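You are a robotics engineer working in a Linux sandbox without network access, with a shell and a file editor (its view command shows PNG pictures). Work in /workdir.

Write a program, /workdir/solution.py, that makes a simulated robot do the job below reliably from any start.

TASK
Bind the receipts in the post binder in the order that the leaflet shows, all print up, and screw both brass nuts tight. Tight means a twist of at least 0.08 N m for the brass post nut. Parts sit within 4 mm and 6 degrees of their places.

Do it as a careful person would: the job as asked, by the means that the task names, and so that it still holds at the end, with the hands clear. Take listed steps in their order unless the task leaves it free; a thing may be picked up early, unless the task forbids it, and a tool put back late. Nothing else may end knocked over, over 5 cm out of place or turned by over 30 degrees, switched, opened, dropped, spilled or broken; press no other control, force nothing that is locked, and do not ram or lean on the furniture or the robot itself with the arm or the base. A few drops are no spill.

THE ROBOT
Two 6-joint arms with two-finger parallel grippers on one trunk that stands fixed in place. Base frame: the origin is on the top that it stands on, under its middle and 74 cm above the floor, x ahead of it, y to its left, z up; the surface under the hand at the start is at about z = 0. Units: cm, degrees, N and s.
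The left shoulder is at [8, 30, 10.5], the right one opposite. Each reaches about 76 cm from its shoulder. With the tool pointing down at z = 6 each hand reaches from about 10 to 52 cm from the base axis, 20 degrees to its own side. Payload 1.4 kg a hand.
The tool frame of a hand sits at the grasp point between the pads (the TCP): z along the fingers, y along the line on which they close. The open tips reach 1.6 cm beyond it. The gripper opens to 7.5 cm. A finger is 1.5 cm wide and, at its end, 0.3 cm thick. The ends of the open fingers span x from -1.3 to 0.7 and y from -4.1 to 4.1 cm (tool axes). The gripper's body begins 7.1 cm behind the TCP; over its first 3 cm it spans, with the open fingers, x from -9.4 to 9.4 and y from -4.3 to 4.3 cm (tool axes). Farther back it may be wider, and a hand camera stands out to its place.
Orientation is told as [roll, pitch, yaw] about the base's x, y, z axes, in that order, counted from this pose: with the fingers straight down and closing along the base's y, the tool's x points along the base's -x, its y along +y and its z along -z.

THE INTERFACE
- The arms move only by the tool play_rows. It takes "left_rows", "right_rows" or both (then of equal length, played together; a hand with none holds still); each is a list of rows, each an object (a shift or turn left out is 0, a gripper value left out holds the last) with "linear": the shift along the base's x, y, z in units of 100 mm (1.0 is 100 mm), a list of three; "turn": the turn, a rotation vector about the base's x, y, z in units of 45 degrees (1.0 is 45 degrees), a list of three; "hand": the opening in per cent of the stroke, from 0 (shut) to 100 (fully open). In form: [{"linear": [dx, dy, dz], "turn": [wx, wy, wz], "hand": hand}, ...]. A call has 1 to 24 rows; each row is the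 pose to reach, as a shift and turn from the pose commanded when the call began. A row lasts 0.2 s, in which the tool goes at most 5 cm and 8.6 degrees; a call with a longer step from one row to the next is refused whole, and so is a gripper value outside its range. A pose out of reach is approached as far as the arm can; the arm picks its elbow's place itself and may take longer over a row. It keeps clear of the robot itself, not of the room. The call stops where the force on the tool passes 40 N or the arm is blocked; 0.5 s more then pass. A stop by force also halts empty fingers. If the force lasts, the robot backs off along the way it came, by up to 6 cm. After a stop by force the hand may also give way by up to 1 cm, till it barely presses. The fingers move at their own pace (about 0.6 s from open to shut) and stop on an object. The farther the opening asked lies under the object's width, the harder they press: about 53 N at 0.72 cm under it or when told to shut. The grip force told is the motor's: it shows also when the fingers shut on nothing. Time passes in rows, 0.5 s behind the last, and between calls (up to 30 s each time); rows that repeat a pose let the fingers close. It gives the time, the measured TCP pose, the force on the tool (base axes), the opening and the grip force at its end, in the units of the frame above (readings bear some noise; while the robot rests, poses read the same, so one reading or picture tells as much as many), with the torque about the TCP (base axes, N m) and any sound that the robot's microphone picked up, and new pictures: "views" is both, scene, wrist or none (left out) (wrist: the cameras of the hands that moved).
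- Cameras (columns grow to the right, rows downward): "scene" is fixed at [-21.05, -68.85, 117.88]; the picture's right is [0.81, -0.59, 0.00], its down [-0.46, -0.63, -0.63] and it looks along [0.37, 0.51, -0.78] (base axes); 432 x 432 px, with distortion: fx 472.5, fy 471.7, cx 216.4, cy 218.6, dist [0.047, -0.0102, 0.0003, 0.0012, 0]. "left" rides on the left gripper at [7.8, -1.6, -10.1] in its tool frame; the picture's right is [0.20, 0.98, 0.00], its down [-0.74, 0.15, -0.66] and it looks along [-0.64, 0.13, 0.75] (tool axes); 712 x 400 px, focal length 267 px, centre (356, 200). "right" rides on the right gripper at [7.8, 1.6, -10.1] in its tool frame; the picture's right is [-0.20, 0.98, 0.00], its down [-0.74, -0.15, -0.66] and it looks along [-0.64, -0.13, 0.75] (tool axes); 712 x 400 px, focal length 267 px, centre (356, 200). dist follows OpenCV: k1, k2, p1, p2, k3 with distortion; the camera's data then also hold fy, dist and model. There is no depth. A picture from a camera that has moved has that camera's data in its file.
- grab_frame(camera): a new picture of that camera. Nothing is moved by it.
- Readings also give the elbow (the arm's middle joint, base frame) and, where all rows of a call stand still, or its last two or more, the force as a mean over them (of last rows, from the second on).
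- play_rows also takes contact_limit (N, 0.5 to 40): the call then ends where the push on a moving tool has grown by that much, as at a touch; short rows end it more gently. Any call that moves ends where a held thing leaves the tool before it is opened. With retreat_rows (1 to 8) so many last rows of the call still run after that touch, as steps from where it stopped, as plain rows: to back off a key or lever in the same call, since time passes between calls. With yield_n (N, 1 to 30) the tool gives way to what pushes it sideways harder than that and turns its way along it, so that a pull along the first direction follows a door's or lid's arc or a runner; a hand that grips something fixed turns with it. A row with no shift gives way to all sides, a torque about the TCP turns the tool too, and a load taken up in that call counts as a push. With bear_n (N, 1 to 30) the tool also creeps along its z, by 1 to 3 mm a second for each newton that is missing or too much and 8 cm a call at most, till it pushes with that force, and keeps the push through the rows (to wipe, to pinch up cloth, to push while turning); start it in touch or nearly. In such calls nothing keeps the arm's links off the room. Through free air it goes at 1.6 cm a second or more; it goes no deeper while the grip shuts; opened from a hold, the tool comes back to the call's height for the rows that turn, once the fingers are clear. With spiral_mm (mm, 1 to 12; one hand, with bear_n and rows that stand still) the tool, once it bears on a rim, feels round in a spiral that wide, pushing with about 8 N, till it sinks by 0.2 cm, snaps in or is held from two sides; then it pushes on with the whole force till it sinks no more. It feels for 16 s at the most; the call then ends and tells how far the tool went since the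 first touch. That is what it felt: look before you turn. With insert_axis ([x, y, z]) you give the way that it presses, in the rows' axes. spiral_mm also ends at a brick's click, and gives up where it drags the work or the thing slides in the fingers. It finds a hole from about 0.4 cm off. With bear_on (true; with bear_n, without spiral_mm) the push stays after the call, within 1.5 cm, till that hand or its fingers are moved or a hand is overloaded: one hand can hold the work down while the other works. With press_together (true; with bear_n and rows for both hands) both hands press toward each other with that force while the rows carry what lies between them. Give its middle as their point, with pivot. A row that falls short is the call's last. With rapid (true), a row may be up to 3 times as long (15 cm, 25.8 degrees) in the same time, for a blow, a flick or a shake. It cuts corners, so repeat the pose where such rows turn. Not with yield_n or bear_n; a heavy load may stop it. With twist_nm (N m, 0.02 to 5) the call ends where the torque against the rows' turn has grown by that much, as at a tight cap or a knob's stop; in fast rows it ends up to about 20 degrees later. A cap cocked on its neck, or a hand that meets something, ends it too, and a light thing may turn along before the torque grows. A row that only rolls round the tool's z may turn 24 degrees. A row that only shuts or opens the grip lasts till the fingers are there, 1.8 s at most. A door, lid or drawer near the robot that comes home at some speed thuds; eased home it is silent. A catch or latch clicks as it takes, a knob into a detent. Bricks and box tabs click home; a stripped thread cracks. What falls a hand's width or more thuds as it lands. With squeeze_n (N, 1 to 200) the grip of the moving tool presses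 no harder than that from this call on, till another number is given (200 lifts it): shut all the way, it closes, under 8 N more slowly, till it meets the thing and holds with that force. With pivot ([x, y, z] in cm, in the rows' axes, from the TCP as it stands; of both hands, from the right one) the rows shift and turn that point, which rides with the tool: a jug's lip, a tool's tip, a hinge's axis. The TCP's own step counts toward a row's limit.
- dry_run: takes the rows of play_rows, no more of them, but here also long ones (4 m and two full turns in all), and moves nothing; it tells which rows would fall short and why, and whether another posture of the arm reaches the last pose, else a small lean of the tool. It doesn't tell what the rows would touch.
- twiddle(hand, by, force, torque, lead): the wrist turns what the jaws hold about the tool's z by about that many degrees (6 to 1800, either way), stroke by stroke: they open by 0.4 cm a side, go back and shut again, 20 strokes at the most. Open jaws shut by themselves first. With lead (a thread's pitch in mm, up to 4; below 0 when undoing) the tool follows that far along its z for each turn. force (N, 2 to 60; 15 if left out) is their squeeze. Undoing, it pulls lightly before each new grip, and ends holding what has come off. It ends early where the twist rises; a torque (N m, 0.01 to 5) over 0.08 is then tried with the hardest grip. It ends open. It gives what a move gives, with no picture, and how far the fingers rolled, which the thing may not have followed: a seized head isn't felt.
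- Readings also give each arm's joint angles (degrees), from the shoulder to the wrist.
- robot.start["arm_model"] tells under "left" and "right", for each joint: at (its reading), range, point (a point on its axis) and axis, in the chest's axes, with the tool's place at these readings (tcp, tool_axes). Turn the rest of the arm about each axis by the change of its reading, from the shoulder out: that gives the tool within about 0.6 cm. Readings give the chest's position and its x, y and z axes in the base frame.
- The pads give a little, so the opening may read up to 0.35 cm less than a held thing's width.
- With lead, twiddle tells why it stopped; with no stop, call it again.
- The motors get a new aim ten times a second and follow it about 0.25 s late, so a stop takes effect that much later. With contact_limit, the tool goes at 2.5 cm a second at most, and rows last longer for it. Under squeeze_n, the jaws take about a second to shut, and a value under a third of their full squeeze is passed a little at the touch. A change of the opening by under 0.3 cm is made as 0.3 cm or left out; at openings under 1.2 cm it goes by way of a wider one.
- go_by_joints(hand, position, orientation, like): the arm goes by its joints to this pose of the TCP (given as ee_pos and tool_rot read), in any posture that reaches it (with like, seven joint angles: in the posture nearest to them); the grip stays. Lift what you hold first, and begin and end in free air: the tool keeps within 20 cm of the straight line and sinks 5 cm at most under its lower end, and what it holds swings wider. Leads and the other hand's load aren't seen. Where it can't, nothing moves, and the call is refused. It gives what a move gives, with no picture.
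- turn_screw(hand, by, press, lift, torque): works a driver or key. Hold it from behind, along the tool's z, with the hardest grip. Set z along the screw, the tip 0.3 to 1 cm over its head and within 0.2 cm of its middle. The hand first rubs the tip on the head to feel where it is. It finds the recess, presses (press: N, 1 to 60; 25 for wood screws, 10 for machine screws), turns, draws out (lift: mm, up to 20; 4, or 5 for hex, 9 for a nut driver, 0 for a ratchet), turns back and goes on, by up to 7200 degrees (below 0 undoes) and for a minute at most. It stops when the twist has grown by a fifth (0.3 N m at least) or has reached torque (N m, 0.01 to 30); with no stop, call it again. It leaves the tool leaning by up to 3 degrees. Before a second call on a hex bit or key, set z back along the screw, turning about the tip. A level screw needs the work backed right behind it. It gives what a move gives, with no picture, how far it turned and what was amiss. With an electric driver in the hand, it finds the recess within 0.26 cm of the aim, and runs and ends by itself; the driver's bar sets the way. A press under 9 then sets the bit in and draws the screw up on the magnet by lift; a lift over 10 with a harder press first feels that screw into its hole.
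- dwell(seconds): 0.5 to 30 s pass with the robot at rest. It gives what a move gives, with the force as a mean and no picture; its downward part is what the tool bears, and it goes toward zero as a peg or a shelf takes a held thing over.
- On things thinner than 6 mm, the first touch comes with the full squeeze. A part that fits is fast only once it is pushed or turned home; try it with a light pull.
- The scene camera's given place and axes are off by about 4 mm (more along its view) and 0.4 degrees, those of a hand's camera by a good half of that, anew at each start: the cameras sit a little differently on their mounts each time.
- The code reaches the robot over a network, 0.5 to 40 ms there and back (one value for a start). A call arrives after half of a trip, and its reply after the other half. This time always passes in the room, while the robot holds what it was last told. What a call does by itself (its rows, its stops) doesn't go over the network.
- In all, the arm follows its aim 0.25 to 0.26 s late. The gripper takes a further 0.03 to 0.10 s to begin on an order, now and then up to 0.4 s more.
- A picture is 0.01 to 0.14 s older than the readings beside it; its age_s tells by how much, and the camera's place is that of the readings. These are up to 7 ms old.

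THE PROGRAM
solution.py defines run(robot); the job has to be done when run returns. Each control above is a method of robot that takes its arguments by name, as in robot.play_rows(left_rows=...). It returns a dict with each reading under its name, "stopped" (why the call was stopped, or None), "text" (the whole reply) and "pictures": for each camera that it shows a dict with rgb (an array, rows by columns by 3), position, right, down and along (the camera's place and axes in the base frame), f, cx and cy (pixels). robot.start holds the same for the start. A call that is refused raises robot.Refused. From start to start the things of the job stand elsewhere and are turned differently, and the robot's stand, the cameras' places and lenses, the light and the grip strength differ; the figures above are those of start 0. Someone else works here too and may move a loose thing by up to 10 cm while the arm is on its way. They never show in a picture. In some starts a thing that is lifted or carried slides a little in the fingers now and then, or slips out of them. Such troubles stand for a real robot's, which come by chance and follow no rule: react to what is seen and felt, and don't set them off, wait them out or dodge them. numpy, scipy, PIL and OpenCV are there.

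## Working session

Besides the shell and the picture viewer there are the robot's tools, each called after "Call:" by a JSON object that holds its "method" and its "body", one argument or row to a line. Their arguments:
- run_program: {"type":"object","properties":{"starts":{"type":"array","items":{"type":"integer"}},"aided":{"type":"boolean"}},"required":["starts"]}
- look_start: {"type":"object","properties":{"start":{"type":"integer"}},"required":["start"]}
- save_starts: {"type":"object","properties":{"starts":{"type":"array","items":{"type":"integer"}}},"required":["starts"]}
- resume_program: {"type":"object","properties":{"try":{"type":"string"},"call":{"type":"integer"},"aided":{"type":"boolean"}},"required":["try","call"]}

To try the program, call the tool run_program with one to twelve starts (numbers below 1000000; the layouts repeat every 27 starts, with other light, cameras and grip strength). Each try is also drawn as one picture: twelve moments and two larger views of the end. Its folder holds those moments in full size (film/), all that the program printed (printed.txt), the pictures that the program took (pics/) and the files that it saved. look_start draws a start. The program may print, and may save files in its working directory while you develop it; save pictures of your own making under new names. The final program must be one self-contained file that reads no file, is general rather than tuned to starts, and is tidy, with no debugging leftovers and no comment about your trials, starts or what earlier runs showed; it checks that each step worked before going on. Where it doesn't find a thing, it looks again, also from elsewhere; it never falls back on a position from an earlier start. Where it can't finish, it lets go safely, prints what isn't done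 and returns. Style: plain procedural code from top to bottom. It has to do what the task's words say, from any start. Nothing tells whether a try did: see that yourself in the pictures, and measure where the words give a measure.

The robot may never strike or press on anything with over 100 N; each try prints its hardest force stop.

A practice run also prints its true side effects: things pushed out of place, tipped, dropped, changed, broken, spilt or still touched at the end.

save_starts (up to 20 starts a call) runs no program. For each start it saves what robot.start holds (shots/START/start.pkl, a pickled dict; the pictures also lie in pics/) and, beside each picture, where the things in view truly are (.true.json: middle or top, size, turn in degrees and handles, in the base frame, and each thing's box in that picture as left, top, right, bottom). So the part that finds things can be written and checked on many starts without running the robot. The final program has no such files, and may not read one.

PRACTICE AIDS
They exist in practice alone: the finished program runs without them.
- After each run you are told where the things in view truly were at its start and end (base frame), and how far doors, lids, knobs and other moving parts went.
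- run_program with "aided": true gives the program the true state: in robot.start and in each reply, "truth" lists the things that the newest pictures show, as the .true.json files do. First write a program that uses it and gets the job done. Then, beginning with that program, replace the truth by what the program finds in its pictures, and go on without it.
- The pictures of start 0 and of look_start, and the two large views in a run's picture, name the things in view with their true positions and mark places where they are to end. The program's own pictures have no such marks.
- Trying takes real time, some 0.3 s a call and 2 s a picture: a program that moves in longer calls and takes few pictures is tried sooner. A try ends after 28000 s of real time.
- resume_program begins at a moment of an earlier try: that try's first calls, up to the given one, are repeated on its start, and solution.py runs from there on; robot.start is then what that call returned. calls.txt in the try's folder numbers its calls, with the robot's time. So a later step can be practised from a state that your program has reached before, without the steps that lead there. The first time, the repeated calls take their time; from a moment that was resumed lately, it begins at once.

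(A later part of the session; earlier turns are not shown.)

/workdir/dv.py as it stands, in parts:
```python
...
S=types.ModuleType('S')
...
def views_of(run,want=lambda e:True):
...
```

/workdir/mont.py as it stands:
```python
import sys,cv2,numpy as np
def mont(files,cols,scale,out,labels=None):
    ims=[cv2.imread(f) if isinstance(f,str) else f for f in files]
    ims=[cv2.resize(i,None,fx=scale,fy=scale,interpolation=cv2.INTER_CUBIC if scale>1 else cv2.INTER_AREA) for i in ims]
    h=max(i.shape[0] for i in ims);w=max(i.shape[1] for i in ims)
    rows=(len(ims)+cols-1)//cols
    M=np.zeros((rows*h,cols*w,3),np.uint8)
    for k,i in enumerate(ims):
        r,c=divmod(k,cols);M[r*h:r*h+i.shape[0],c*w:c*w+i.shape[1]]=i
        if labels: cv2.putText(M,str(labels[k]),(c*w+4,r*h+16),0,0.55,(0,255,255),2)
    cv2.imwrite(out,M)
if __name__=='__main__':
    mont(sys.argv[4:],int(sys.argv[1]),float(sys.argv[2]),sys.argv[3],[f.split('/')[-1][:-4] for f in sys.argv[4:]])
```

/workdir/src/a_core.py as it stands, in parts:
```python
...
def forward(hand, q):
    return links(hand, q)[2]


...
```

```bash
cd /workdir; cat src/e_task.py; cat r1.py; cat dev.py; cat mk
```

```text
# ---------------------------------------------------------------- picking up and laying down

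def over(hand, tool, height):
    """The pose so far above this one, leaning if it has to."""
    pose = leaned(hand, shift(z=height) @ tool)
    if pose is None:
        raise Trouble("a pose is out of reach")
    return pose


def ahead_of(hand, pose):
    """The pose a little higher from which the approach to this one begins."""
    return forward(hand, reach(hand, pose) - RUN_UP * [0, 1, 1, 0, 0, 0] + arms[hand]["offset"])


def find_again(view, name, radius):
    """The pose of a thing that the picture shows near where it was last seen, or None."""
    kind, last = kind_of(name), things[name]
    found = [one for one in [recognise(view, kind, last)] if one] or sightings(view, kind, last[:3, 3], radius)
    found = [one for one in found if kind != "bundle" or name_for(view, kind, one) == name]
    if kind == "nut":
        others = [things[other] for other in NUTS + ["board"] if other != name and other in things]
        found = [one for one in found if all(np.linalg.norm((one["pose"] - other)[:2, 3]) > 2.0 for other in others)]
    if not found:
        return None
    found = min(found, key=lambda one: np.linalg.norm((one["pose"] - last)[:2, 3]))
    top = min(lying_heights(kind), key=lambda height: abs(height - found["pose"][2, 3]) - 0.5 * (abs(height - last[2, 3]) < 0.5))
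    if kind != "nut":
        learn_offsets(view, found, top)
    return levelled(found["pose"], top if kind == "nut" else found["pose"][2, 3])


def close_in(hand, name, tool_for):
    """Goes over a thing and looks until its pose is known from right above.  tool_for() gives the tool's pose on it."""
    for count in range(4):
        above = over(hand, tool_for(), 4.5)
        if count == 0:
            travel(hand, ahead_of(hand, above), opening_for(name))
        approach(hand, reach(hand, above), learn=0.7)
        seen = find_again(look(hand), name, 8)
        if seen is None:
            travel(hand, forward(hand, raised(hand, arms[hand]["q"], CRUISE, 40) + arms[hand]["offset"]))
            seen = find_again(look(hand), name, 14)
        if seen is None:
            lose(name, things[name])
            raise Trouble("it is not where it was")
        moved, things[name] = np.linalg.norm((seen - things[name])[:3, 3]), seen
        if moved < 1.3:
            return tool_for()
        travel(hand, ahead_of(hand, over(hand, tool_for(), 4.5)))
    raise Trouble("its place is not clear")


def pick(hand, name, grip):
    """Takes a thing with this grip and lifts it a little."""
    arm = arms[hand]

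    def tool_for():
        cost, pose = strain(hand, name, things[name], grip, least=1.5)
        if cost == np.inf:
            raise Trouble("another grip is needed")
        return pose @ grip

    room["trying"] = (name, hand, grip)
    tool = close_in(hand, name, tool_for)
    pose = tool @ inverse(grip)
    on_table = shape_of(name)["depth"] > pose[2, 3] - 0.3
    for _ in range(3):
        approach(hand, reach(hand, tool), learn=0 if on_table else 0.4)
        if abs((tool_pose(hand) - tool)[2, 3]) < (0.5 if on_table else 0.17):
            break
    set_fingers(hand, 0)
    if abs(arm["width"] - shape_of(name)["size"][1] + 0.1) > 0.35:
        raise Trouble("the fingers missed it")
    arm["holds"], arm["grasped"] = name, inverse(tool_pose(hand)) @ pose
    room["moved"].add(name)
    lose(name, pose)
    slide(hand, over(hand, tool, 4.5))
    check_hold(hand)


def check_hold(hand):
    arm = arms[hand]
    if abs(arm["width"] - shape_of(arm["holds"])["size"][1] + 0.1) > 0.45:
        raise Trouble("it slipped out of the fingers")


def fingertip_depth(hand):
    """How far the fingertips reach below the bottom of what they hold, if they do."""
    arm = arms[hand]
    tips = carry(inverse(arm["grasped"]), [(-0.95, 0, FINGER_END), (0.55, 0, FINGER_END)])
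    return max(-tips[:, 2].min() - shape_of(arm["holds"])["size"][2], 0)


def lay_down(hand, spot):
    """Lays what the hand holds on the table at this pose."""
    arm = arms[hand]
    name, tool = arm["holds"], shift(z=fingertip_depth(hand)) @ spot @ inverse(arm["grasped"])
    above = over(hand, tool, 4.5)
    travel(hand, above)
    check_hold(hand)
    approach(hand, reach(hand, tool), learn=0)
    set_fingers(hand, opening_for(name))
    arm["holds"], things[name] = None, spot
    slide(hand, above)


def drag(name):
    """Draws a thing that lies too far off for a grip nearer, with the shut fingers on its top."""
    hand = min(SIDE, key=lambda side: np.linalg.norm(things[name][:2, 3] - [6, 30 * SIDE[side]]))

    def bearing():
        return np.degrees(np.arctan2(things[name][1, 3] - 30 * SIDE[hand], things[name][0, 3] - 6))

    def tool_for():
        pressing = lying(*things[name][:3, 3], bearing()) @ shift(-1.6, 0, FINGER_END) @ DOWN
        return shift(z=-3) @ over(hand, pressing, 3)

    make_way_for(hand)
    tool = close_in(hand, name, tool_for)
    pose, pulls = things[name], []
    for length in (7, 9, 11, 13):
        for aside in (0, -20, 20, -40, 40):
            way = -length * turn(z=bearing() + aside)[:3, 0]
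            swept = np.vstack([carry(shift(*way * part) @ pose, footprint(name)) for part in (0.3, 0.6, 1)])
            gap = min(gap_to(swept, things[other], other) for other in things if other != name)
            radius = np.linalg.norm(pose[:2, 3] + way[:2] - [6, 30 * SIDE[hand]])
            pulls.append((max(radius - 47, 0) + 4 * max(1.8 - gap, 0) + 0.1 * length + 99 * (not is_clear(swept)), way))
    way = min(pulls, key=lambda pull: pull[0])[1]
    note("drag", name, tool, way)
    set_fingers(hand, 0)
    slide(hand, shift(z=-1.2) @ tool, step=0.8)
    slide(hand, shift(*way) @ shift(z=-1.2) @ tool, step=0.7)
    slide(hand, over(hand, shift(*way) @ tool, 4.5))
    things[name] = shift(*way) @ pose


# ---------------------------------------------------------------- the binder

HOVER = 0.6  # the gap between a thing and the studs before it is dipped onto them
STUD = [(0.85, 0.25), (0.1, 0.25), (0.0, 0.17)]  # a stud's radius at depths below its tip
CAPTURE = 0.12  # how far off a hole may be and still find its stud


def see_binder(view, guess, names):
    """The binder's pose, if the picture shows it with these things on the posts; else None."""
    sheets = [name for name in names if name not in NUTS + ["strip"]]
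    top = sheets[-1] if sheets else "board"
    shape, height = dict(shape_of(top), holes=[]), sum(shape_of(name)["size"][2] for name in sheets)
    expected = guess @ shift(z=height)
    for rough in [expected] + candidates(view, shape, expected[2, 3], expected[:3, 3], 13, 2):
        if abs(wrap(yaw_of(rough) - yaw_of(guess))) > 90:
            rough = turned_round(shape, rough)
        found = fit(view, shape, rough, [1, 1, 0.7, 2, 2, 5])
        note("top", top, found, expected)
        if found["agree"] < 0.6 or found["seen"] < 0.4 or not shows_colour(view, shape, found["pose"]):
            continue
        if "bundle" in top and name_for(view, "bundle", found) not in (top, None) or not learn_offsets(view, found, BOARD_TOP + height):
            continue
        binder = levelled(found["pose"], found["pose"][2, 3] - height)
        bare = [number for number, name in enumerate(NUTS) if name not in names]
        if bare:
            binder = find_studs(view, binder, bare)
        if binder is not None and "strip" in names:
            expected_strip = binder @ shift(0, 1.7, height + 0.5)
            found = fit(view, dict(SHAPES["strip"], holes=[]), expected_strip, [0.1, 0.1, 0.1, 1, 1, 1], (3,))
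            note("top", "strip", found, expected_strip)
            if found["agree"] < 0.4:
                continue
        if binder is not None and (not set(NUTS) & set(names) or see_nut(view, binder, names[-1]) is not None):
            return binder
    return None


def see_nut(view, binder, name):
    """The pose of a nut on its post, or None if the picture shows none there."""
    post = binder @ shift(*POSTS[NUTS.index(name)])
    heights = np.linspace(stack_height() + 1.3, seat_of(name)[2, 3] + 0.4, 4)
    found = max((fit(view, SHAPES["nut"], post @ shift(z=z), [0.08, 0.08, 0.3, 1, 1, 0.1], (3,)) for z in heights), key=lambda one: one["agree"])
    note("top", name, found, post)
    return found["pose"] if found["agree"] > 0.6 else None


def find_stud(view, binder, post):
    """By how many pixels a stud's outline lies off its expected place, and how plainly it shows there."""
    rings = [circle(post + [0, 0, POST_TOP - BOARD_TOP - below], radius, 24)[0] for below, radius in STUD]
    at = pixels(view, carry(binder, np.vstack(rings)))
    across = circle(np.zeros(3), 1, 360)[1][:, :2]
    border = at[(across @ at.T).argmax(axis=1)]
    lengths = np.cumsum(np.linalg.norm(border - np.roll(border, 1, axis=0), axis=1))
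    even = np.linspace(lengths[0], lengths[-1], 36, endpoint=False)
    border, across = (np.stack([np.interp(even, lengths, column) for column in values.T], axis=1) for values in (border, across))
    steps = np.arange(-6, 6.1, 0.25)
    shifts = np.array([(u, v) for u in steps for v in steps])
    inside, outside, beyond = (sample(view["rgb"], shifts[:, None] + border + k * across) for k in (-1.0, 1.0, 2.4))
    contrast = np.tanh(np.linalg.norm(inside - outside, axis=2) / 70) - 0.6 * np.tanh(np.linalg.norm(outside - beyond, axis=2) / 70)
    score = contrast.mean(axis=1) * sample(view["clear"], border[None]).min()
    return shifts[score.argmax()], score.max()


def find_studs(view, binder, studs):
    """The binder's pose made exact by these studs, or None if they do not show."""
    middles = POSTS[studs] + [0, 0, POST_TOP - BOARD_TOP - 0.4]
    shifts, scores = zip(*(find_stud(view, binder, post) for post in POSTS[studs]))
    seen = (pixels(view, carry(binder, middles)) + shifts).ravel()
    step = solve(lambda trial: 2 * (pixels(view, carry(binder @ nudge(trial), middles)).ravel() - seen), np.zeros(6),
                 [0.2, 0.2, 0.1, 0.01, 0.01, 1.0], scale=5)[0]
    note("studs", "", np.ravel(shifts), np.array(scores), step[[0, 1, 2, 5]])
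    return binder @ nudge(step) if min(scores) > 0.15 else None


def keep_station(hand, binder):
    """Notes the binder's pose together with the arm's corrections, which hold best round there."""
    arm = arms[hand]
    arm["binder"] = things["board"] = binder
    arm["station"] = {key: arm[key] for key in ("offset", "doubt", "seen_at", "bias")}


def measure_binder(hand, tool, opening, names):
    """Looks at the binder with the empty hand at this pose in the binder's frame.  None unless it bears just these things."""
    arm = arms[hand]
    arm.update(arm.get("station", {}))
    binder, lift = arm.get("binder", things["board"]), 0 if "binder" in arm else 2.0
    for _ in range(4):
        pose = over(hand, binder @ tool, lift)
        travel(hand, ahead_of(hand, pose), opening)
        approach(hand, reach(hand, pose))
        view = look(hand)
        seen = see_binder(view, binder, names)
        if seen is None and lift > 2:
            return None
        if seen is None:
            lift += 3
            continue
        keep_station(hand, seen)
        if lift == 0 and np.linalg.norm((seen - binder)[:3, 3]) < 1.0:
            return view
        binder, lift = seen, 0
    return None


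def see_held(hand):
    """Measures how the held thing sits in the fingers."""
    arm = arms[hand]
    check_hold(hand)
    view = look(hand)
    spread = [0.3, 0.1, 0.3, 1, 3, 0.1] if arm["holds"] in NUTS else [1, 0.3, 0.5, 2, 4, 2]
    found = fit(view, shape_of(arm["holds"]), tool_pose(hand) @ arm["grasped"], spread)
    note("held", arm["holds"], found, tool_pose(hand) @ arm["grasped"])
    if found["agree"] < 0.6:
        raise Trouble("it is not to be seen in the fingers")
    arm["grasped"] = inverse(tool_pose(hand)) @ found["pose"]
    return view


def thread(hand, seat):
    """Gets the held thing's holes over the studs, trying about until it sinks."""
    arm = arms[hand]
    name = arm["holds"]
    arm.update(arm["station"])
    touching = arm["binder"] @ seat @ shift(z=rise_to_tips(name))
    holes = np.zeros((1, 3)) if name in NUTS else shape_of(name)["holes"]
    travel(hand, over(hand, touching @ inverse(arm["grasped"]), HOVER + 1.7))
    steps = np.arange(-0.5, 0.51, 0.05)
    errors = np.array([(x, y) for x in steps for y in steps])
    belief = np.exp(-(errors ** 2).sum(axis=1) / (2 * 0.08 ** 2)) + 0.03 * np.exp(-(errors ** 2).sum(axis=1) / (2 * 0.22 ** 2))

    def caught(offsets):
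        return np.linalg.norm(errors[:, None] - offsets, axis=2).max(axis=1) < CAPTURE

    for attempt in range(16):
        see_held(hand)
        chances = np.array([belief @ caught(error[None]) for error in errors])
        q = reach(hand, shift(*errors[chances.argmax()]) @ touching @ inverse(arm["grasped"]))
        for _ in range(5):
            approach(hand, q - shoulder_turn(hand, q, HOVER), learn=0.4)
            gap = (tool_pose(hand) @ arm["grasped"] - touching)[2, 3]
            landing = forward(hand, arm["q"] + arm["offset"] + shoulder_turn(hand, arm["q"], gap)) @ arm["grasped"]
            offsets = (carry(landing, holes) - carry(touching, holes))[:, :2]
            if gap > 0.2 and belief @ caught(offsets) > 0.6 * chances.max():
                break
        dip(hand, gap + 1.0)
        sunk = (touching - tool_pose(hand) @ arm["grasped"])[2, 3]
        note("dip", name, offsets, gap, sunk)
        if name in NUTS and sunk > 0.3:
            return
        if sunk > 0.5:
            dip(hand, 1.2)
            sunk = (touching - tool_pose(hand) @ arm["grasped"])[2, 3]
            note("dip on", name, sunk)
            if sunk > min(1.4, rise_to_tips(name) - 0.5):
                return
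            belief = belief * (0.1 + (np.linalg.norm(errors - offsets.mean(axis=0), axis=1) < CAPTURE + 0.06))
        belief = belief * (1 - 0.7 * caught(offsets))
        dip(hand, -sunk - HOVER - 0.8)
    raise Trouble("the holes do not find the studs")


def lower(hand, seat):
    """Carries the held thing down the posts, lets go and rises again."""
    arm = arms[hand]
    name, depth = arm["holds"], fingertip_depth(hand)
    tool = arm["binder"] @ seat @ shift(z=depth + 0.2 if depth > 0 else -0.1) @ inverse(arm["grasped"])
    behind = -carry(inverse(tool) @ arm["binder"], POSTS + [0, 0, POST_TOP - BOARD_TOP])[:, 2].min()
    if name not in NUTS:
        slide(hand, shift(z=max(behind - 6.5, 0)) @ tool, step=0.8)
    note("lowered", name, tool)
    set_fingers(hand, opening_for(name))
    arm["holds"] = None
    slide(hand, over(hand, tool, rise_to_tips(name) + HOVER + 0.8))


def bind(name):
    """Takes a thing one step towards its place on the posts."""
    if name not in things:
        survey([name])
    if name not in things:
        raise Trouble("it is not to be found")
    grips = grips_for_binder(name)
    if not grips:
        raise Trouble("the binder is out of reach")
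    costs = [cost + strain(hand, name, things[name], grip)[0] for cost, hand, grip, _ in grips]
    if min(costs) == np.inf:
        plan = plan_relay(name, grips)
        if not plan:
            drag(name)
            return
        hand, grip, spot = plan
        note("relay", name, hand, grip, spot)
        make_way_for(hand)
        pick(hand, name, grip)
        lay_down(hand, spot)
        return
    _, hand, grip, seat = grips[int(np.argmin(costs))]
    note("plan", name, hand, grip, seat)
    make_way_for(hand)
    viewpoint = seat @ shift(z=rise_to_tips(name) + HOVER + 0.8) @ grip
    if measure_binder(hand, viewpoint, opening_for(name), bound) is None:
        raise Trouble("the binder is not to be seen")
    pick(hand, name, grip)
    thread(hand, seat)
    lower(hand, seat)
    binder = see_binder(look(hand), arms[hand]["binder"], bound + [name])
    if binder is not None:
        keep_station(hand, binder)
    elif measure_binder(hand, viewpoint, opening_for(name), bound + [name]) is None:
        raise Trouble("it is not to be seen on the posts")
    bound.append(name)


def recover():
    """After trouble: lays down what a hand still holds, and lifts the hands clear."""
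    room["failed"].append(room.pop("trying", (None,) * 3))
    for hand, arm in arms.items():
        name = arm["holds"]
        if name is not None and abs(arm["width"] - shape_of(name)["size"][1]) > 0.7:
            lose(name, tool_pose(hand))
            arm["holds"] = name = None
        if name is None and arm["width"] > 0.5:
            set_fingers(hand, min(arm["width"] + 1.7, 7.4))
        at_posts = not is_clear(carry(tool_pose(hand), BODY) - [0, 0, 1], floor=-2)
        slide(hand, over(hand, tool_pose(hand), max((12 if at_posts else 7) - tool_pose(hand)[2, 3], 0)))
        if name is not None:
            grip = inverse(arm["grasped"])
            for spot in free_spots(name, np.array([25, 20 * SIDE[hand]])):
                cost, pose = strain(hand, name, spot, grip, least=10)
                if cost < 15:
                    lay_down(hand, pose)
                    break


def prepare(robot):
    start_arms(robot)
    room.update({"moved": set(), "rests": [], "no nut": [], "lost at": {}, "failed": []})
    for hand in SIDE:
        take_stock(make_view(hand, robot.start["pictures"][hand]))
    for hand in SIDE:
        slide(hand, leaned(hand, shift(z=3) @ tool_pose(hand)))
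        travel(hand, forward(hand, raised(hand, arms[hand]["q"], CRUISE + 1, 19) + arms[hand]["offset"]))
def run(robot):
    t0 = time.time(); prepare(Spy(robot)); survey(['board']); survey(missing()); say('surveyed', len(LOG), missing(), '%.0f s' % (time.time() - t0), 'cpu %.0f' % time.process_time())
    for name in STACK + NUTS[:1]:
        for _ in range(6):
            checkpoint()
            try: bind(name)
            except Trouble as e:
                say('TROUBLE', name, e); recover()
            if name in bound: break
        else: break
    checkpoint(); say('end %.0f s' % (time.time() - t0), 'cpu %.0f' % time.process_time(), len(bound))


# ---- DEV
import pickle, time, traceback
np.set_printoptions(precision=2, suppress=True, linewidth=200)
TRUTH = {}
LOG = []
class Spy:
    def __init__(s, r):
        s.r = r; s.start = r.start; s.n = 0; s.note(r.start); s.last = r.start
    def note(s, reply):
        for t in reply.get('truth') or []:
            if 'nut' not in t['name']: TRUTH[t['name']] = t
        if reply.get('truth'):
            TRUTH['nuts'] = [t for t in reply['truth'] if 'nut' in t['name']]
    def __getattr__(s, name):
        def call(**k):
            reply = getattr(s.r, name)(**k); s.n += 1; s.note(reply)
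            if name not in ('grab_frame', 'dry_run'): s.last = reply
            extra = [l for l in reply['text'].split('\n') if not l.startswith(('left', 'right', 'chest', 'time_s'))]
            if name not in ('grab_frame', 'dry_run') and (extra or reply['stopped']): say('   !!', name, reply['stopped'], extra)
            return reply
        return call
OUT = open('notes.txt', 'w')
def say(*a):
    R = room.get('robot'); print('[%d %.0fs]' % (R.n, R.last['time_s']) if R else '', *a, file=OUT, flush=True)
_look = look
def look(hand):
    import sys
    v = _look(hand); a = arms[hand]
    LOG.append(dict(n=room['robot'].n, hand=hand, q=v['q'], offset=a['offset'].copy(), doubt=a['doubt'].copy(), width=a['width'], tag=sys._getframe(1).f_code.co_name, truth=dict(TRUTH),
                    things=dict(things), bound=list(bound), holds=a['holds'], grasped=a.get('grasped'), binder=a.get('binder')))
    pickle.dump(LOG, open('log.pkl', 'wb'))
    return v
def tname(name):
    return {'board': 'binder back board', 'cover': 'binder front cover', 'strip': 'steel clamp strip'}.get(name, name.replace(' card', ' tab card').replace(' bundle', ' banded receipt bundle'))
def show(name):
    if 'nut' in name: return ' '.join(f"N{t['centre']} y{t['yaw']} t{t['tilt']} z{t['foot_top_z']}" for t in TRUTH.get('nuts', []))
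    t = TRUTH.get(tname(name)); return f"T{t['centre'][:2]} y{t['yaw']} t{t['tilt']} z{t['foot_top_z']}" if t else ''
def pp(p): return f"{p[:3,3]} {turn_of(p @ DOWN if p[2,2] < 0 else p)}"
def force(hand):
    r = room['robot'].last; return f"F {r[hand+'_ft_force']} T {r[hand+'_torque']} w {r[hand+'_gripper_width']} g {r[hand+'_grasp_force']}"
def note(tag, name, *a):
    if tag in ('top', 'held'):
        e = inverse(a[1]) @ a[0]['pose']; say(tag, name, 'ag %.2f seen %.2f' % (a[0]['agree'], a[0]['seen']), 'd', pp(e), show(name), show('board') if tag == 'top' and name != 'board' else '')
    elif tag in ('plan', 'relay'):
        g = a[1]; say('==', tag, name, a[0], 'flip' if g[0, 0] > 0 else 'straight', 'lean %.0f' % np.degrees(np.arcsin(g[0, 2] * -np.sign(g[0, 0]))), 'along %.0f' % g[0, 3], pp(a[2]), 'from', pp(things[name]))
    elif tag == 'dip':
        say(tag, a[0].ravel(), 'gap %.2f sunk %.2f' % a[1:])
    elif tag == 'lowered':
        h = [h for h in arms if arms[h]['holds']][0]; say(tag, (tool_pose(h) - a[0])[:3, 3], force(h))
    else: say(tag, name, *[pp(x) if getattr(x, 'shape', 0) == (4, 4) else np.round(x, 2) if not isinstance(x, str) else x for x in a])
def checkpoint():
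    pickle.dump((arms, things, bound, {k: v for k, v in room.items() if k != 'robot'}), open('state_%d.pkl' % room['robot'].n, 'wb'))
def restore(robot, run, n):
    start_arms(Spy(robot)); room['robot'].n = n
    a, t, b, r = pickle.load(open(f'/workdir/runs/{run}/state_{n}.pkl', 'rb')); arms.update(a); things.update(t); bound[:] = b; room.update(r)
#!/bin/bash
cd /workdir; cat src/[a-e]_*.py dev.py "$@" > solution.py; python3 -m py_compile solution.py
```

```bash
cd /workdir; for s in 2 24 23; do echo "=== $s"; cut -c1-220 runs/017_start$s/notes.txt | head -50; done
```

```text
=== 2
[36 85s] surveyed 12 [] 84 s cpu 16
[36 85s] == plan green card left straight lean 32 along -1 [0.  0.  0.2] [ 0.  0. -0.] from [18.92 23.68  1.5 ] [ 0.    0.   28.85]
[40 94s] top board ag 0.88 seen 0.58 d [-0.41 -0.93  1.11] [-0.47 -1.27  4.64] T[32.5, -12.6] y-90.0 t0 z[0.0, 8.3] 
[40 94s] top board ag 0.68 seen 0.66 d [ 3.3  -1.28 -1.55] [-0.7  -1.18  4.66] T[32.5, -12.6] y-90.0 t0 z[0.0, 8.3] 
[40 94s] studs  [3.5 1.5 6.  6. ] [0.37 0.23] [-0.02  0.36  0.17  2.09]
[43 98s] top board ag 0.99 seen 0.55 d [-3.72  0.5   2.64] [ 0.25 -1.7  -1.73] T[32.5, -12.6] y-90.0 t0 z[0.0, 8.3] 
[43 98s] top board ag 0.64 seen 0.66 d [ 0.57  1.68 -0.06] [ 0.63 -0.3  -1.01] T[32.5, -12.6] y-90.0 t0 z[0.0, 8.3] 
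[43 98s] studs  [ 3.5  5.  -6.  -6. ] [0.03 0.49] [ 0.13 -0.01 -0.04 -4.78]
[43 98s] top board ag 0.36 seen 1.00 d [ 5.96 -2.1  -0.25] [ -0.12   0.56 -90.62] T[32.5, -12.6] y-90.0 t0 z[0.0, 8.3] 
[46 102s] top board ag 0.97 seen 0.46 d [-3.73  0.38  2.66] [-0.06 -1.52 -1.57] T[32.5, -12.6] y-90.0 t0 z[0.0, 8.3] 
[46 102s] top board ag 0.97 seen 0.46 d [-3.74  0.4   2.63] [-0.19 -1.74 -1.77] T[32.5, -12.6] y-90.0 t0 z[0.0, 8.3] 
[46 102s] TROUBLE green card the binder is not to be seen
[49 105s] == plan green card left straight lean 32 along -1 [0.  0.  0.2] [-0. -0. -0.] from [18.92 23.68  1.5 ] [ 0.    0.   28.85]
[52 109s] top board ag 0.99 seen 0.55 d [-3.71  0.52  2.62] [ 0.32 -1.96 -1.88] T[32.5, -12.6] y-90.0 t0 z[0.0, 8.3] 
[52 109s] top board ag 0.64 seen 0.66 d [ 0.57  1.68 -0.06] [ 0.95 -0.39 -1.04] T[32.5, -12.6] y-90.0 t0 z[0.0, 8.3] 
[52 109s] studs  [-3.75  0.   -6.   -6.  ] [0.03 0.52] [ 0.15 -0.23 -0.17 -2.35]
[52 109s] top board ag 0.36 seen 1.00 d [ 5.85 -2.23 -0.1 ] [ -0.66   2.02 -89.74] T[32.5, -12.6] y-90.0 t0 z[0.0, 8.3] 
[55 113s] top board ag 0.96 seen 0.46 d [-3.69  0.31  2.66] [-0.04 -1.19 -1.26] T[32.5, -12.6] y-90.0 t0 z[0.0, 8.3] 
[55 113s] top board ag 0.96 seen 0.46 d [-3.7   0.33  2.62] [-0.2  -1.52 -1.49] T[32.5, -12.6] y-90.0 t0 z[0.0, 8.3] 
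[55 113s] TROUBLE green card the binder is not to be seen
[58 116s] == plan green card left straight lean 32 along -1 [0.  0.  0.2] [-0. -0. -0.] from [18.92 23.68  1.5 ] [ 0.    0.   28.85]
[61 120s] top board ag 0.98 seen 0.56 d [-3.68  0.5   2.64] [ 0.44 -1.61 -1.68] T[32.5, -12.6] y-90.0 t0 z[0.0, 8.3] 
[61 120s] top board ag 0.64 seen 0.68 d [ 0.85  1.72 -0.17] [ 0.92 -0.23 -0.98] T[32.5, -12.6] y-90.0 t0 z[0.0, 8.3] 
[61 120s] studs  [ 5.5   2.5  -6.   -5.25] [0.03 0.53] [-0.01 -0.01 -0.09 -5.32]
[61 120s] top board ag 0.39 seen 1.00 d [ 6.02 -2.08 -0.29] [  0.6   -0.69 -91.16] T[32.5, -12.6] y-90.0 t0 z[0.0, 8.3] 
[64 124s] top board ag 0.97 seen 0.47 d [-3.68  0.32  2.72] [-0.05 -1.11 -1.25] T[32.5, -12.6] y-90.0 t0 z[0.0, 8.3] 
[64 124s] top board ag 0.97 seen 0.47 d [-3.69  0.33  2.71] [-0.2  -1.26 -1.41] T[32.5, -12.6] y-90.0 t0 z[0.0, 8.3] 
[64 124s] TROUBLE green card the binder is not to be seen
[67 127s] == plan green card left straight lean 32 along -1 [0.  0.  0.2] [-0. -0. -0.] from [18.92 23.68  1.5 ] [ 0.    0.   28.85]
[70 131s] top board ag 0.97 seen 0.56 d [-3.69  0.5   2.63] [ 0.32 -1.67 -1.71] T[32.5, -12.6] y-90.0 t0 z[0.0, 8.3] 
[70 131s] top board ag 0.62 seen 0.68 d [ 0.84  1.72 -0.18] [ 0.8  -0.19 -0.94] T[32.5, -12.6] y-90.0 t0 z[0.0, 8.3] 
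[70 131s] studs  [-5.   0.5 -6.  -6. ] [0.03 0.53] [ 0.2  -0.25 -0.15 -1.97]
[70 131s] top board ag 0.41 seen 1.00 d [ 6.02 -2.05 -0.32] [  0.83  -0.9  -91.26] T[32.5, -12.6] y-90.0 t0 z[0.0, 8.3] 
[73 135s] top board ag 0.99 seen 0.46 d [-3.65  0.34  2.62] [ 0.07 -1.16 -1.28] T[32.5, -12.6] y-90.0 t0 z[0.0, 8.3] 
[73 135s] top board ag 0.99 seen 0.46 d [-3.66  0.36  2.6 ] [-0.08 -1.43 -1.48] T[32.5, -12.6] y-90.0 t0 z[0.0, 8.3] 
[73 135s] top board ag 0.23 seen 0.79 d [5.14 0.57 1.04] [-0.94 -0.58 12.59] T[32.5, -12.6] y-90.0 t0 z[0.0, 8.3] 
[73 135s] TROUBLE green card the binder is not to be seen
[76 138s] == plan green card left straight lean 32 along -1 [0.  0.  0.2] [-0. -0. -0.] from [18.92 23.68  1.5 ] [ 0.    0.   28.85]
[79 142s] top board ag 0.98 seen 0.56 d [-3.74  0.54  2.6 ] [ 0.22 -2.16 -1.95] T[32.5, -12.6] y-90.0 t0 z[0.0, 8.3] 
[79 142s] top board ag 0.62 seen 0.67 d [ 0.59  1.7  -0.04] [ 0.82 -0.38 -0.99] T[32.5, -12.6] y-90.0 t0 z[0.0, 8.3] 
[79 142s] studs  [-6.  -0.5 -6.  -6. ] [0.03 0.46] [ 0.19 -0.29 -0.18 -1.65]
[79 142s] top board ag 0.42 seen 1.00 d [ 6.   -2.   -0.35] [  0.82  -1.24 -91.55] T[32.5, -12.6] y-90.0 t0 z[0.0, 8.3] 
[82 146s] top board ag 0.99 seen 0.45 d [-3.67  0.32  2.7 ] [-0.08 -1.08 -1.33] T[32.5, -12.6] y-90.0 t0 z[0.0, 8.3] 
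[82 146s] top board ag 0.20 seen 0.53 d [0.08 1.44 0.17] [ -0.27  -0.82 -20.78] T[32.5, -12.6] y-90.0 t0 z[0.0, 8.3] 
[82 146s] top board ag 0.18 seen 0.90 d [ 7.32  1.06 -0.05] [-0.39 -0.05 37.82] T[32.5, -12.6] y-90.0 t0 z[0.0, 8.3] 
[82 146s] TROUBLE green card the binder is not to be seen
[85 149s] == plan green card left straight lean 32 along -1 [0.  0.  0.2] [-0. -0. -0.] from [18.92 23.68  1.5 ] [ 0.    0.   28.85]
[88 153s] top board ag 0.97 seen 0.57 d [-3.64  0.48  2.65] [ 0.46 -1.52 -1.64] T[32.5, -12.6] y-90.0 t0 z[0.0, 8.3] 
[88 153s] top board ag 0.61 seen 0.69 d [ 0.87  1.71 -0.16] [ 0.85 -0.23 -0.99] T[32.5, -12.6] y-90.0 t0 z[0.0, 8.3] 
[88 153s] studs  [ 6.    2.   -6.   -5.75] [0.03 0.58] [-0.05 -0.01 -0.09 -5.43]
=== 24
[73 166s] surveyed 28 [] 154 s cpu 17
[76 175s] TROUBLE green card a move was stopped
[81 182s] TROUBLE green card a move was stopped
[86 189s] TROUBLE green card a move was stopped
[91 195s] TROUBLE green card a move was stopped
[96 202s] TROUBLE green card a move was stopped
[101 208s] TROUBLE green card a move was stopped
[104 212s] end 183 s cpu 22 0
=== 23
[39 111s] surveyed 12 ['board', 'blue bundle', 'red card', 'cover', 'strip', 'first nut', 'second nut'] 114 s cpu 22
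```

```bash
cd /workdir; for s in 5 11 0; do echo "=== $s"; grep -v -e ' studs ' -e ' top ' -e ' held ' runs/017_start$s/notes.txt | cut -c1-220 | head -60; done
```

```text
=== 5
[25 60s] surveyed 8 [] 66 s cpu 11
[25 60s] == plan green card left straight lean 0 along -0 [0.  0.  0.2] [0. 0. 0.] from [12.32 60.56  1.5 ] [ 0.    0.   21.89]
[42 97s] dip [-0.05 -0.02 -0.05 -0.02] gap 0.52 sunk 0.76
[43 99s] dip on green card 0.8
[47 105s] dip [0.07 0.02 0.09 0.02] gap 0.57 sunk 0.84
[48 107s] dip on green card 1.07
[54 118s] dip [0.04 0.05 0.01 0.05] gap 0.54 sunk 0.80
[55 120s] dip on green card 0.83
[63 136s] dip [ 0.02 -0.02  0.02 -0.02] gap 0.58 sunk 0.91
[64 138s] dip on green card 1.8
[65 140s] lowered [-0.06 -0.04  0.11] F [4.9, -2.0, 1.0] T [-0.03, 0.08, -0.01] w 5.5 g 49.7
[73 158s] drag green bundle [45.85 -2.92  2.46] [ 2.39 -7.76 34.14] [-1.91 -6.74 -0.  ]
[83 175s] drag green bundle [44.84 -7.05  2.57] [ 0.53 -1.95 30.58] [-2.33 -6.6  -0.  ]
[93 192s] drag green bundle [ 43.62 -11.55   2.49] [ 0.    0.   26.12] [-2.83 -6.4  -0.  ]
[103 209s] drag green bundle [ 42.02 -16.44   2.5 ] [ 0.    0.   20.62] [-5.31 -4.56 -0.  ]
[113 225s] drag green bundle [ 39.19 -19.3    2.54] [ 0.    0.   17.87] [-6.66 -2.15 -0.  ]
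[123 242s] drag green bundle [ 36.11 -20.26   2.56] [ 0.    0.   17.93] [-6.66 -2.15 -0.  ]
[127 249s] end 269 s cpu 20 1
=== 11
[65 159s] surveyed 25 ['orange card', 'cover', 'second nut'] 157 s cpu 27
[65 159s] == plan green card left straight lean 0 along -0 [0.  0.  0.2] [ 0.  0. -0.] from [14.07 65.49  1.5 ] [ 0.  0. 15.]
[84 202s] dip [0.07 0.02 0.08 0.02] gap 0.60 sunk 0.93
[85 204s] dip on green card 2.0
[86 206s] lowered [-0.09  0.1   0.1 ] F [6.5, 1.4, 0.6] T [-0.1, 0.05, -0.01] w 5.5 g 55.3
[89 209s] == plan green bundle left flip lean -0 along 0 [0.  0.  1.1] [ 0. -0. -0.] from [44.08 18.33  0.9 ] [  -0.     -0.   -135.55]
[105 244s] dip [0.06 0.08 0.07 0.08] gap 0.56 sunk 1.01
[106 246s] dip on green bundle 2.1
[107 248s] lowered [-0.09  0.05  0.15] F [5.4, 4.1, 1.2] T [-0.09, 0.05, -0.06] w 5.5 g 55.0
[156 338s] TROUBLE orange card it is not to be found
[205 429s] TROUBLE orange card it is not to be found
[254 521s] TROUBLE orange card it is not to be found
[303 609s] TROUBLE orange card it is not to be found
[352 696s] TROUBLE orange card it is not to be found
[401 784s] TROUBLE orange card it is not to be found
[403 786s] end 692 s cpu 86 2
=== 0
[24 67s] surveyed 6 [] 64 s cpu 10
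[24 67s] == relay green card left straight lean 0 along 1 [ 14.   -10.95   0.2 ] [  0.   0. -30.] from [21.94 40.02  1.5 ] [ 0.    0.   11.07]
[36 93s] == plan green card left straight lean 0 along -0 [0.  0.  0.2] [0. 0. 0.] from [ 14.   -10.95   0.2 ] [  0.   0. -30.]
[55 134s] dip [ 0.05 -0.03  0.05 -0.03] gap 0.76 sunk 0.98
[56 136s] dip on green card 2.15
[57 138s] lowered [-0.09  0.08  0.18] F [7.0, -6.3, 2.8] T [-0.04, 0.14, -0.17] w 5.5 g 52.8
[60 141s] == relay green bundle right straight lean 0 along -0 [ 38.   -37.95   0.9 ] [ 0.  0. 90.] from [ 39.46 -38.77   0.9 ] [ 0.   0.  36.7]
[75 172s] == plan green bundle right flip lean 8 along 0 [-0.  -0.   1.1] [-0. -0. -0.] from [ 38.   -37.95   0.9 ] [ 0.  0. 90.]
[95 216s] dip [-0.01  0.06 -0.02  0.06] gap 0.54 sunk 0.79
[96 218s] dip on green bundle 1.14
[100 224s] dip [ 0.06 -0.03  0.08 -0.03] gap 0.70 sunk 0.88
[101 226s] dip on green bundle 1.06
[108 239s] dip [0.05 0.   0.04 0.  ] gap 0.44 sunk 0.90
[109 241s] dip on green bundle 1.04
[113 247s] dip [-0.06 -0.07 -0.03 -0.07] gap 0.48 sunk 0.74
[114 249s] dip on green bundle 0.93
[120 260s] dip [-0.04  0.03 -0.02  0.03] gap 0.62 sunk 0.85
[121 262s] dip on green bundle 0.99
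[125 268s] dip [ 0.02 -0.04  0.02 -0.04] gap 0.48 sunk 0.86
[126 270s] dip on green bundle 1.0
[134 286s] dip [0.07 0.06 0.06 0.06] gap 0.59 sunk 1.04
[135 287s] dip on green bundle 2.02
[136 290s] lowered [-0.07 -0.02  0.18] F [7.2, 9.3, 3.5] T [0.11, 0.12, 0.03] w 5.5 g 53.2
[139 292s] == plan orange card left straight lean 8 along -0 [-0.  -0.   1.3] [-0. -0. -0.] from [46.27 32.44  1.5 ] [ 0.    0.   -8.12]
[155 328s] dip [ 0.01  0.03 -0.    0.03] gap 0.53 sunk 0.89
[156 330s] dip on orange card 1.08
[160 336s] dip [-0.01  0.06 -0.02  0.06] gap 0.47 sunk 0.88
[161 337s] dip on orange card 1.02
[165 343s] dip [-0.    0.01 -0.01  0.01] gap 0.68 sunk 0.90
[166 345s] dip on orange card 1.02
[171 354s] dip [-0.1  -0.01 -0.09 -0.01] gap 0.60 sunk 0.91
[172 356s] dip on orange card 1.07
[177 364s] dip [ 0.02 -0.02  0.02 -0.02] gap 0.56 sunk 0.90
[178 366s] dip on orange card 1.0
[185 380s] dip [-0.08 -0.05 -0.07 -0.05] gap 0.59 sunk 0.73
[186 381s] dip on orange card 0.95
[191 390s] dip [-0.06 -0.07 -0.06 -0.07] gap 0.64 sunk 0.90
[192 392s] dip on orange card 1.19
[196 398s] dip [ 0.06 -0.05  0.09 -0.05] gap 0.60 sunk 1.19
[197 399s] dip on orange card 2.49
[198 401s] lowered [-0.05  0.05 -0.15] F [6.9, -8.1, 2.5] T [0.06, 0.08, 0.04] w 5.5 g 53.0
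[208 420s] TROUBLE orange bundle it is not where it was
[218 432s] == relay orange bundle right straight lean -10 along 0 [ 20.   -25.95   0.9 ] [ -0.  -0. -90.] from [ 21.3  -24.82   0.9 ] [ 0.    0.   25.25]
[229 453s] == plan orange bundle right flip lean 8 along 0 [0.  0.  2.2] [-0. -0.  0.] from [ 20.   -25.95   0.9 ] [ -0.  -0. -90.]
[245 489s] dip [-0.06  0.04 -0.07  0.03] gap 0.61 sunk 0.90
[246 491s] dip on orange bundle 1.03
[250 497s] dip [0.06 0.05 0.06 0.05] gap 0.46 sunk 0.99
[251 499s] dip on orange bundle 2.0
[252 501s] lowered [ 0.01 -0.07  0.11] F [5.4, 8.8, 3.9] T [-0.07, 0.08, 0.01] w 5.5 g 52.8
[255 504s] == plan blue card left straight lean 0 along -0 [0.  0.  2.4] [ 0. -0.  0.] from [25.11 23.05  1.5 ] [ 0.   0.  11.1]
[275 550s] dip [ 0.13 -0.06  0.14 -0.06] gap 0.71 sunk 0.95
[276 552s] dip on blue card 2.01
[277 554s] lowered [-0.05  0.03  0.  ] F [7.4, -6.6, 2.8] T [-0.03, 0.21, -0.12] w 5.5 g 52.3
[285 569s] drag blue bundle [ 59.65 -26.72   2.49] [  0.67 -21.99   3.46] [-8.98 -0.55 -0.  ]
[289 578s] == plan blue bundle right flip lean 8 along 0 [ 0.  -0.   3.3] [ 0.  0. -0.] from [ 52.26 -27.17   0.89] [  0.     0.   104.13]
[298 597s] TROUBLE blue bundle another grip is needed
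[305 607s] drag blue bundle [ 59.57 -26.69   2.5 ] [  0.62 -19.99   3.5 ] [-8.98 -0.55 -0.  ]
[309 615s] == plan blue bundle right flip lean 16 along 1 [0.  0.  3.3] [-0. -0. -0.] from [ 52.18 -27.15   0.9 ] [  0.     0.   104.33]
[318 634s] TROUBLE blue bundle it is not where it was
[329 649s] drag blue bundle [ 58.8  -26.68   2.49] [  0.63 -19.99   3.56] [-8.98 -0.57 -0.  ]
```

```bash
cd /workdir; cat t8.py; cat dv.py; cat truths.py; cat pics.py; cat t9.py
```

```text
from dv import *
import truths
S.note=lambda *a:None
def nm(t):
    n=t['name'];return 'nut' if 'nut' in n else n.split()[0]+' bundle' if 'bundle' in n else 'board' if 'back' in n else 'cover' if 'front' in n else 'strip' if 'strip' in n else n.split()[0]+' card' if 'tab card' in n else None
def desc(g): 
    z=g[:3,2];return '%s%d%s'%('F' if g[0,0]>0 else 'n',round(np.degrees(np.arcsin(z[0]*-np.sign(g[0,0])))),'' if abs(g[0,3])<1.5 else '@%.0f'%g[0,3])
Y={0:2.4,1:-2.6,2:-12.6,3:7.4,4:-17.6,5:27.4,6:17.4,7:17.4,8:-12.6,10:7.4,11:37.4,14:-22.6,17:37.4,21:-22.6,23:-22.6,25:12.4}
Y.update({1:-2.6,4:-12.6,9:2.4,12:-2.6,13:2.4,15:-7.6,16:-7.6,18:2.4,19:-2.6,20:-7.6,22:7.4,24:2.4,26:7.4,10:2.4,3:7.4})
for i in range(27):
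    T=truths.load(i);S.start_arms(types.SimpleNamespace(start=pickle.load(open('/workdir/shots/0/start.pkl','rb'))));S.things.clear();S.bound.clear()
    c=[t for t in T if nm(t)=='orange card'];yb=Y[i]
    S.room.update({'moved':set(),'rests':[],'no nut':[],'failed':[],'middle':yb+.7});S.things['board']=S.lying(32.5,yb+.7,.7,-90)
    for n,(x,y) in {'blue card':(25,20),'yellow card':(25,28.5),'green card':(25,37),'red card':(47,20.5),'orange card':(47,29),'cover':(47,37.5)}.items(): S.things[n]=S.lying(x-.7,yb+y,1.5,0)
    k=0
    for t in T:
        n=nm(t)
        if n=='nut': n=S.NUTS[k%2];k+=1
        if n and n!='board': S.things[n]=S.lying(*t['centre'][:2],t['foot_top_z'][1],t['yaw'])@S.shift(x=-.7*('card' in n))
    S.room['rests']=[p for n,p in S.things.items() if 'card' in n or n in('cover','strip')]
    out=[];t0=time.time()
    for n in S.STACK+S.NUTS:
        if n not in S.things: continue
        G=S.grips_for_binder(n);s=''
        for _ in range(2):
            C=[c+S.strain(h,n,S.things[n],g)[0] for c,h,g,_ in G]
            if min(C)<np.inf: c,h,g,seat=G[int(np.argmin(C))];s+=h[0].upper()+desc(g)+('!' if min(C)>45 else '');break
            p=S.plan_relay(n,G)
            if not p: s+='NONE';break
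            s+=p[0][0].upper()+desc(p[1])+'>';S.things[n]=p[2]
        out.append(s);del S.things[n];S.bound.append(n)
    print(i,round(yb),' '.join(out),'%.0fs'%(time.time()-t0))
import importlib.util,pickle,sys,glob,json,numpy as np,cv2,types,time,os
np.set_printoptions(precision=2,suppress=True,linewidth=200)
S=types.ModuleType('S')
exec(compile(''.join(open(f).read() for f in sorted(glob.glob('/workdir/src/[a-y]_*.py'))),'sol','exec'),S.__dict__)
S.note=lambda *a:None
from mont import mont
def dots(im,view,P,col=(255,255,0),sc=1,o=(0,0)):
    for u in S.pixels(view,P):
        if abs(u).max()<2000: cv2.circle(im,tuple(np.int32(((u-o+.5)*sc-.5)*8)),5,col,-1,cv2.LINE_AA,3)
def draw(im,view,shape,pose,col=(255,255,0),sc=1,o=(0,0)):
    p,_=S.outline(shape,S.carry(S.inverse(pose),view['pose'][:3,3]),'both')
    if len(shape['holes']): p=np.vstack([p,S.hole_rims(shape)[0]])
    dots(im,view,S.carry(pose,p),col,sc,o)
def bgr(view): return np.uint8(np.clip(view['rgb'][...,::-1],0,255)).copy()
def crop(v,x0,y0,x1,y1,sc): return cv2.resize(v['raw'][y0:y1,x0:x1,::-1],None,fx=sc,fy=sc,interpolation=cv2.INTER_CUBIC)
def views_of(run,want=lambda e:True):
    d=glob.glob(f'/workdir/runs/{run}*')[0]
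    L=pickle.load(open(d+'/log.pkl','rb'))
    fs=sorted((f for f in glob.glob(d+'/pics/*.png') if not os.path.basename(f).startswith('000')),key=lambda f:int(os.path.basename(f).split('_')[0]))
    S.start_arms(types.SimpleNamespace(start=pickle.load(open('/workdir/shots/0/start.pkl','rb'))))
    for e,f in zip(L,fs[len(fs)-len(L):] if len(fs)>=len(L) else fs):
        if not want(e): continue
        a=S.arms[e['hand']];a.update({k:e[k] for k in('q','offset','doubt','width','holds','grasped')})
        S.things.clear();S.things.update(e['things']);S.bound[:]=e['bound']
        pic=json.load(open(f[:-4]+'.json'));pic['rgb']=cv2.imread(f)[...,::-1]
        v=S.make_view(e['hand'],pic);v['log']=e;v['raw']=pic['rgb'];v['file']=f
        yield v
import json,glob
def load(i):
    T={}
    for c in ['scene','left','right']:
        for t in json.load(open(f'shots/{i}/pics/000_{c}.true.json'))['things']:
            T[(t['name'],tuple(t['centre']))]=t
    return list(T.values())
if __name__=='__main__':
  names=set()
  for i in range(31):
    T=load(i)
    s=[]
    for t in sorted(T,key=lambda t:t['name'].split()[-1]):
        names.add((t['name'],tuple(t['size']),tuple(sorted(t.keys()))))
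        n=t['name']
        if 'bundle' in n or 'nut' in n or 'strip' in n or 'binder' in n and 'front' not in n:
            s.append(f"{n[:3]}({t['centre'][0]:.0f},{t['centre'][1]:.0f},{t['yaw']:.0f}{'' if not t['tilt'] else ' T'+str(t['tilt'])})")
    print(i,' '.join(s))
  for n in sorted(names): print(n)
import sys,glob,os
from mont import mont
run=glob.glob(f'/workdir/runs/{sys.argv[1]}*')[0]
f=[x for x in sorted(glob.glob(run+'/pics/*.png'),key=lambda x:int(os.path.basename(x).split('_')[0])) if not os.path.basename(x).startswith('000')]
a,b=(int(sys.argv[2]),int(sys.argv[3])) if len(sys.argv)>3 else (0,10**6)
f=[x for x in f if a<=int(os.path.basename(x).split('_')[0])<=b][-12:]
mont(f,3 if len(f)>4 else 2,float(sys.argv[4]) if len(sys.argv)>4 else .7,'/workdir/v/a.png',[os.path.basename(x)[:-4] for x in f])
from dv import *
ims=[];S.note=lambda t,n,*a: print(t,*a) if t=='studs' else None
lo,hi=(int(sys.argv[2]),int(sys.argv[3])) if len(sys.argv)>2 else (0,9999)
for v in views_of(sys.argv[1],lambda e:e['tag'] in('measure_binder','bind') and e['binder'] is not None and lo<=e['n']<=hi):
    e=v['log'];names=e['bound']+[(S.STACK+S.NUTS)[len(e['bound'])]]*(e['tag']=='bind')
    b=S.see_binder(v,S.levelled(e['binder'],.7),names)
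    if b is None: print('none',e['n']);b=e['binder']
    for p in S.POSTS:
        c=np.int32(S.pixels(v,S.carry(b,p+[0,0,7.1])));x0,y0=np.maximum(c-14,0);im=crop(v,x0,y0,x0+28,y0+28,5)
        P=S.carry(b,np.vstack([S.circle(p+[0,0,7.6-d],r,24)[0] for d,r in S.STUD]));k=cv2.convexHull(np.float32(S.pixels(v,P)),returnPoints=False)[::2,0]
        dots(im,v,P[k],(0,0,255),5,(x0,y0))
        ims.append(im)
mont(ims,10,1,'v/a.png')
```

```bash
cd /workdir; ls runs/017_start23 runs/017_start23/pics | head -60; cat runs/017_start23/printed.txt | head -70 | cut -c1-250; ls shots/23
```

```text
runs/017_start23:
calls.txt
film
film.png
log.pkl
notes.txt
pics
printed.txt
solution.py
state_39.pkl

runs/017_start23/pics:
000_left.json
000_left.png
000_right.json
000_right.png
000_scene.json
000_scene.png
010_left.json
010_left.png
014_right.json
014_right.png
020_left.json
020_left.png
023_left.json
023_left.png
027_right.json
027_right.png
030_right.json
030_right.png
032_right.json
032_right.png
036_left.json
036_left.png
039_left.json
039_left.png
045_right.json
045_right.png
049_left.json
049_left.png
055_right.json
055_right.png
Traceback (most recent call last):
  File "solution.py", line 1345, in run
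    try: bind(name)
         ~~~~^^^^^^
  File "solution.py", line 1222, in bind
    grips = grips_for_binder(name)
  File "solution.py", line 853, in grips_for_binder
    binder = arms[hand].get("binder", things["board"])
                                      ~~~~~~^^^^^^^^^
KeyError: 'board'
pics
start.pkl
```

```bash
cd /workdir; python3 pics.py 017_start23 0 99 .6; cat mont.py
```

```text
import sys,cv2,numpy as np
def mont(files,cols,scale,out,labels=None):
    ims=[cv2.imread(f) if isinstance(f,str) else f for f in files]
    ims=[cv2.resize(i,None,fx=scale,fy=scale,interpolation=cv2.INTER_CUBIC if scale>1 else cv2.INTER_AREA) for i in ims]
    h=max(i.shape[0] for i in ims);w=max(i.shape[1] for i in ims)
    rows=(len(ims)+cols-1)//cols
    M=np.zeros((rows*h,cols*w,3),np.uint8)
    for k,i in enumerate(ims):
        r,c=divmod(k,cols);M[r*h:r*h+i.shape[0],c*w:c*w+i.shape[1]]=i
        if labels: cv2.putText(M,str(labels[k]),(c*w+4,r*h+16),0,0.55,(0,255,255),2)
    cv2.imwrite(out,M)
if __name__=='__main__':
    mont(sys.argv[4:],int(sys.argv[1]),float(sys.argv[2]),sys.argv[3],[f.split('/')[-1][:-4] for f in sys.argv[4:]])
```

View /workdir/v/a.png

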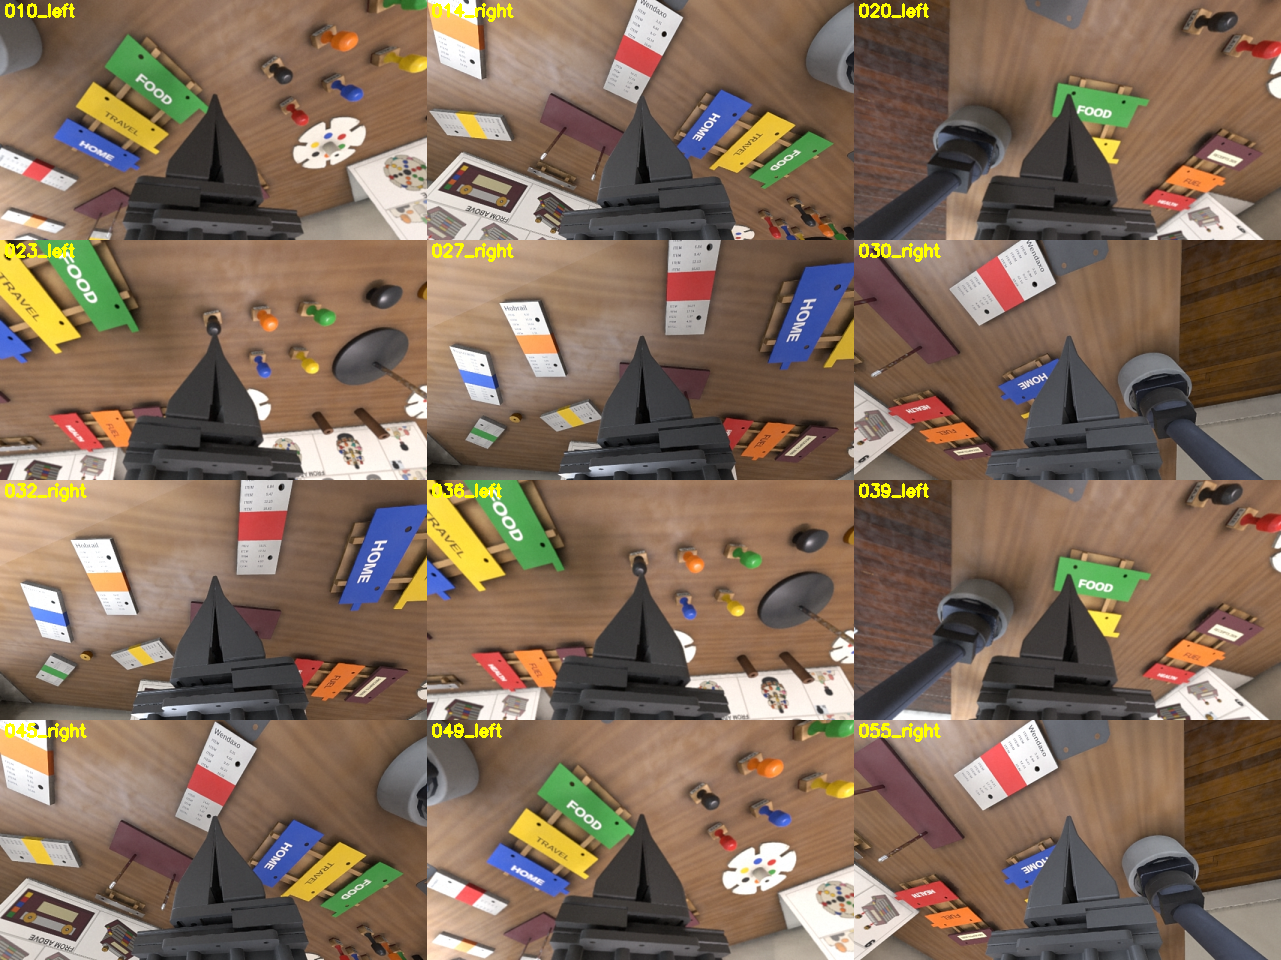

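```bash
cd /workdir; cat > t10.py <<'E'
from dv import *
ims=[]
for v in views_of(sys.argv[1],lambda e:e['tag']=='survey' and int(sys.argv[2])<=e['n']<=int(sys.argv[3])):
    e=v['log'];p=S.forward(v['hand'],v['q']);im=v['raw'][...,::-1].copy()
    cv2.putText(im,f"{e['n']} {v['hand']} {p[:3,3].round()}",(5,30),0,1,(0,255,255),2);ims.append(im)
mont(ims[:20],4,.45,'v/a.png')
E
python3 t10.py 017_start11 107 156
```

```text
(no output)
```

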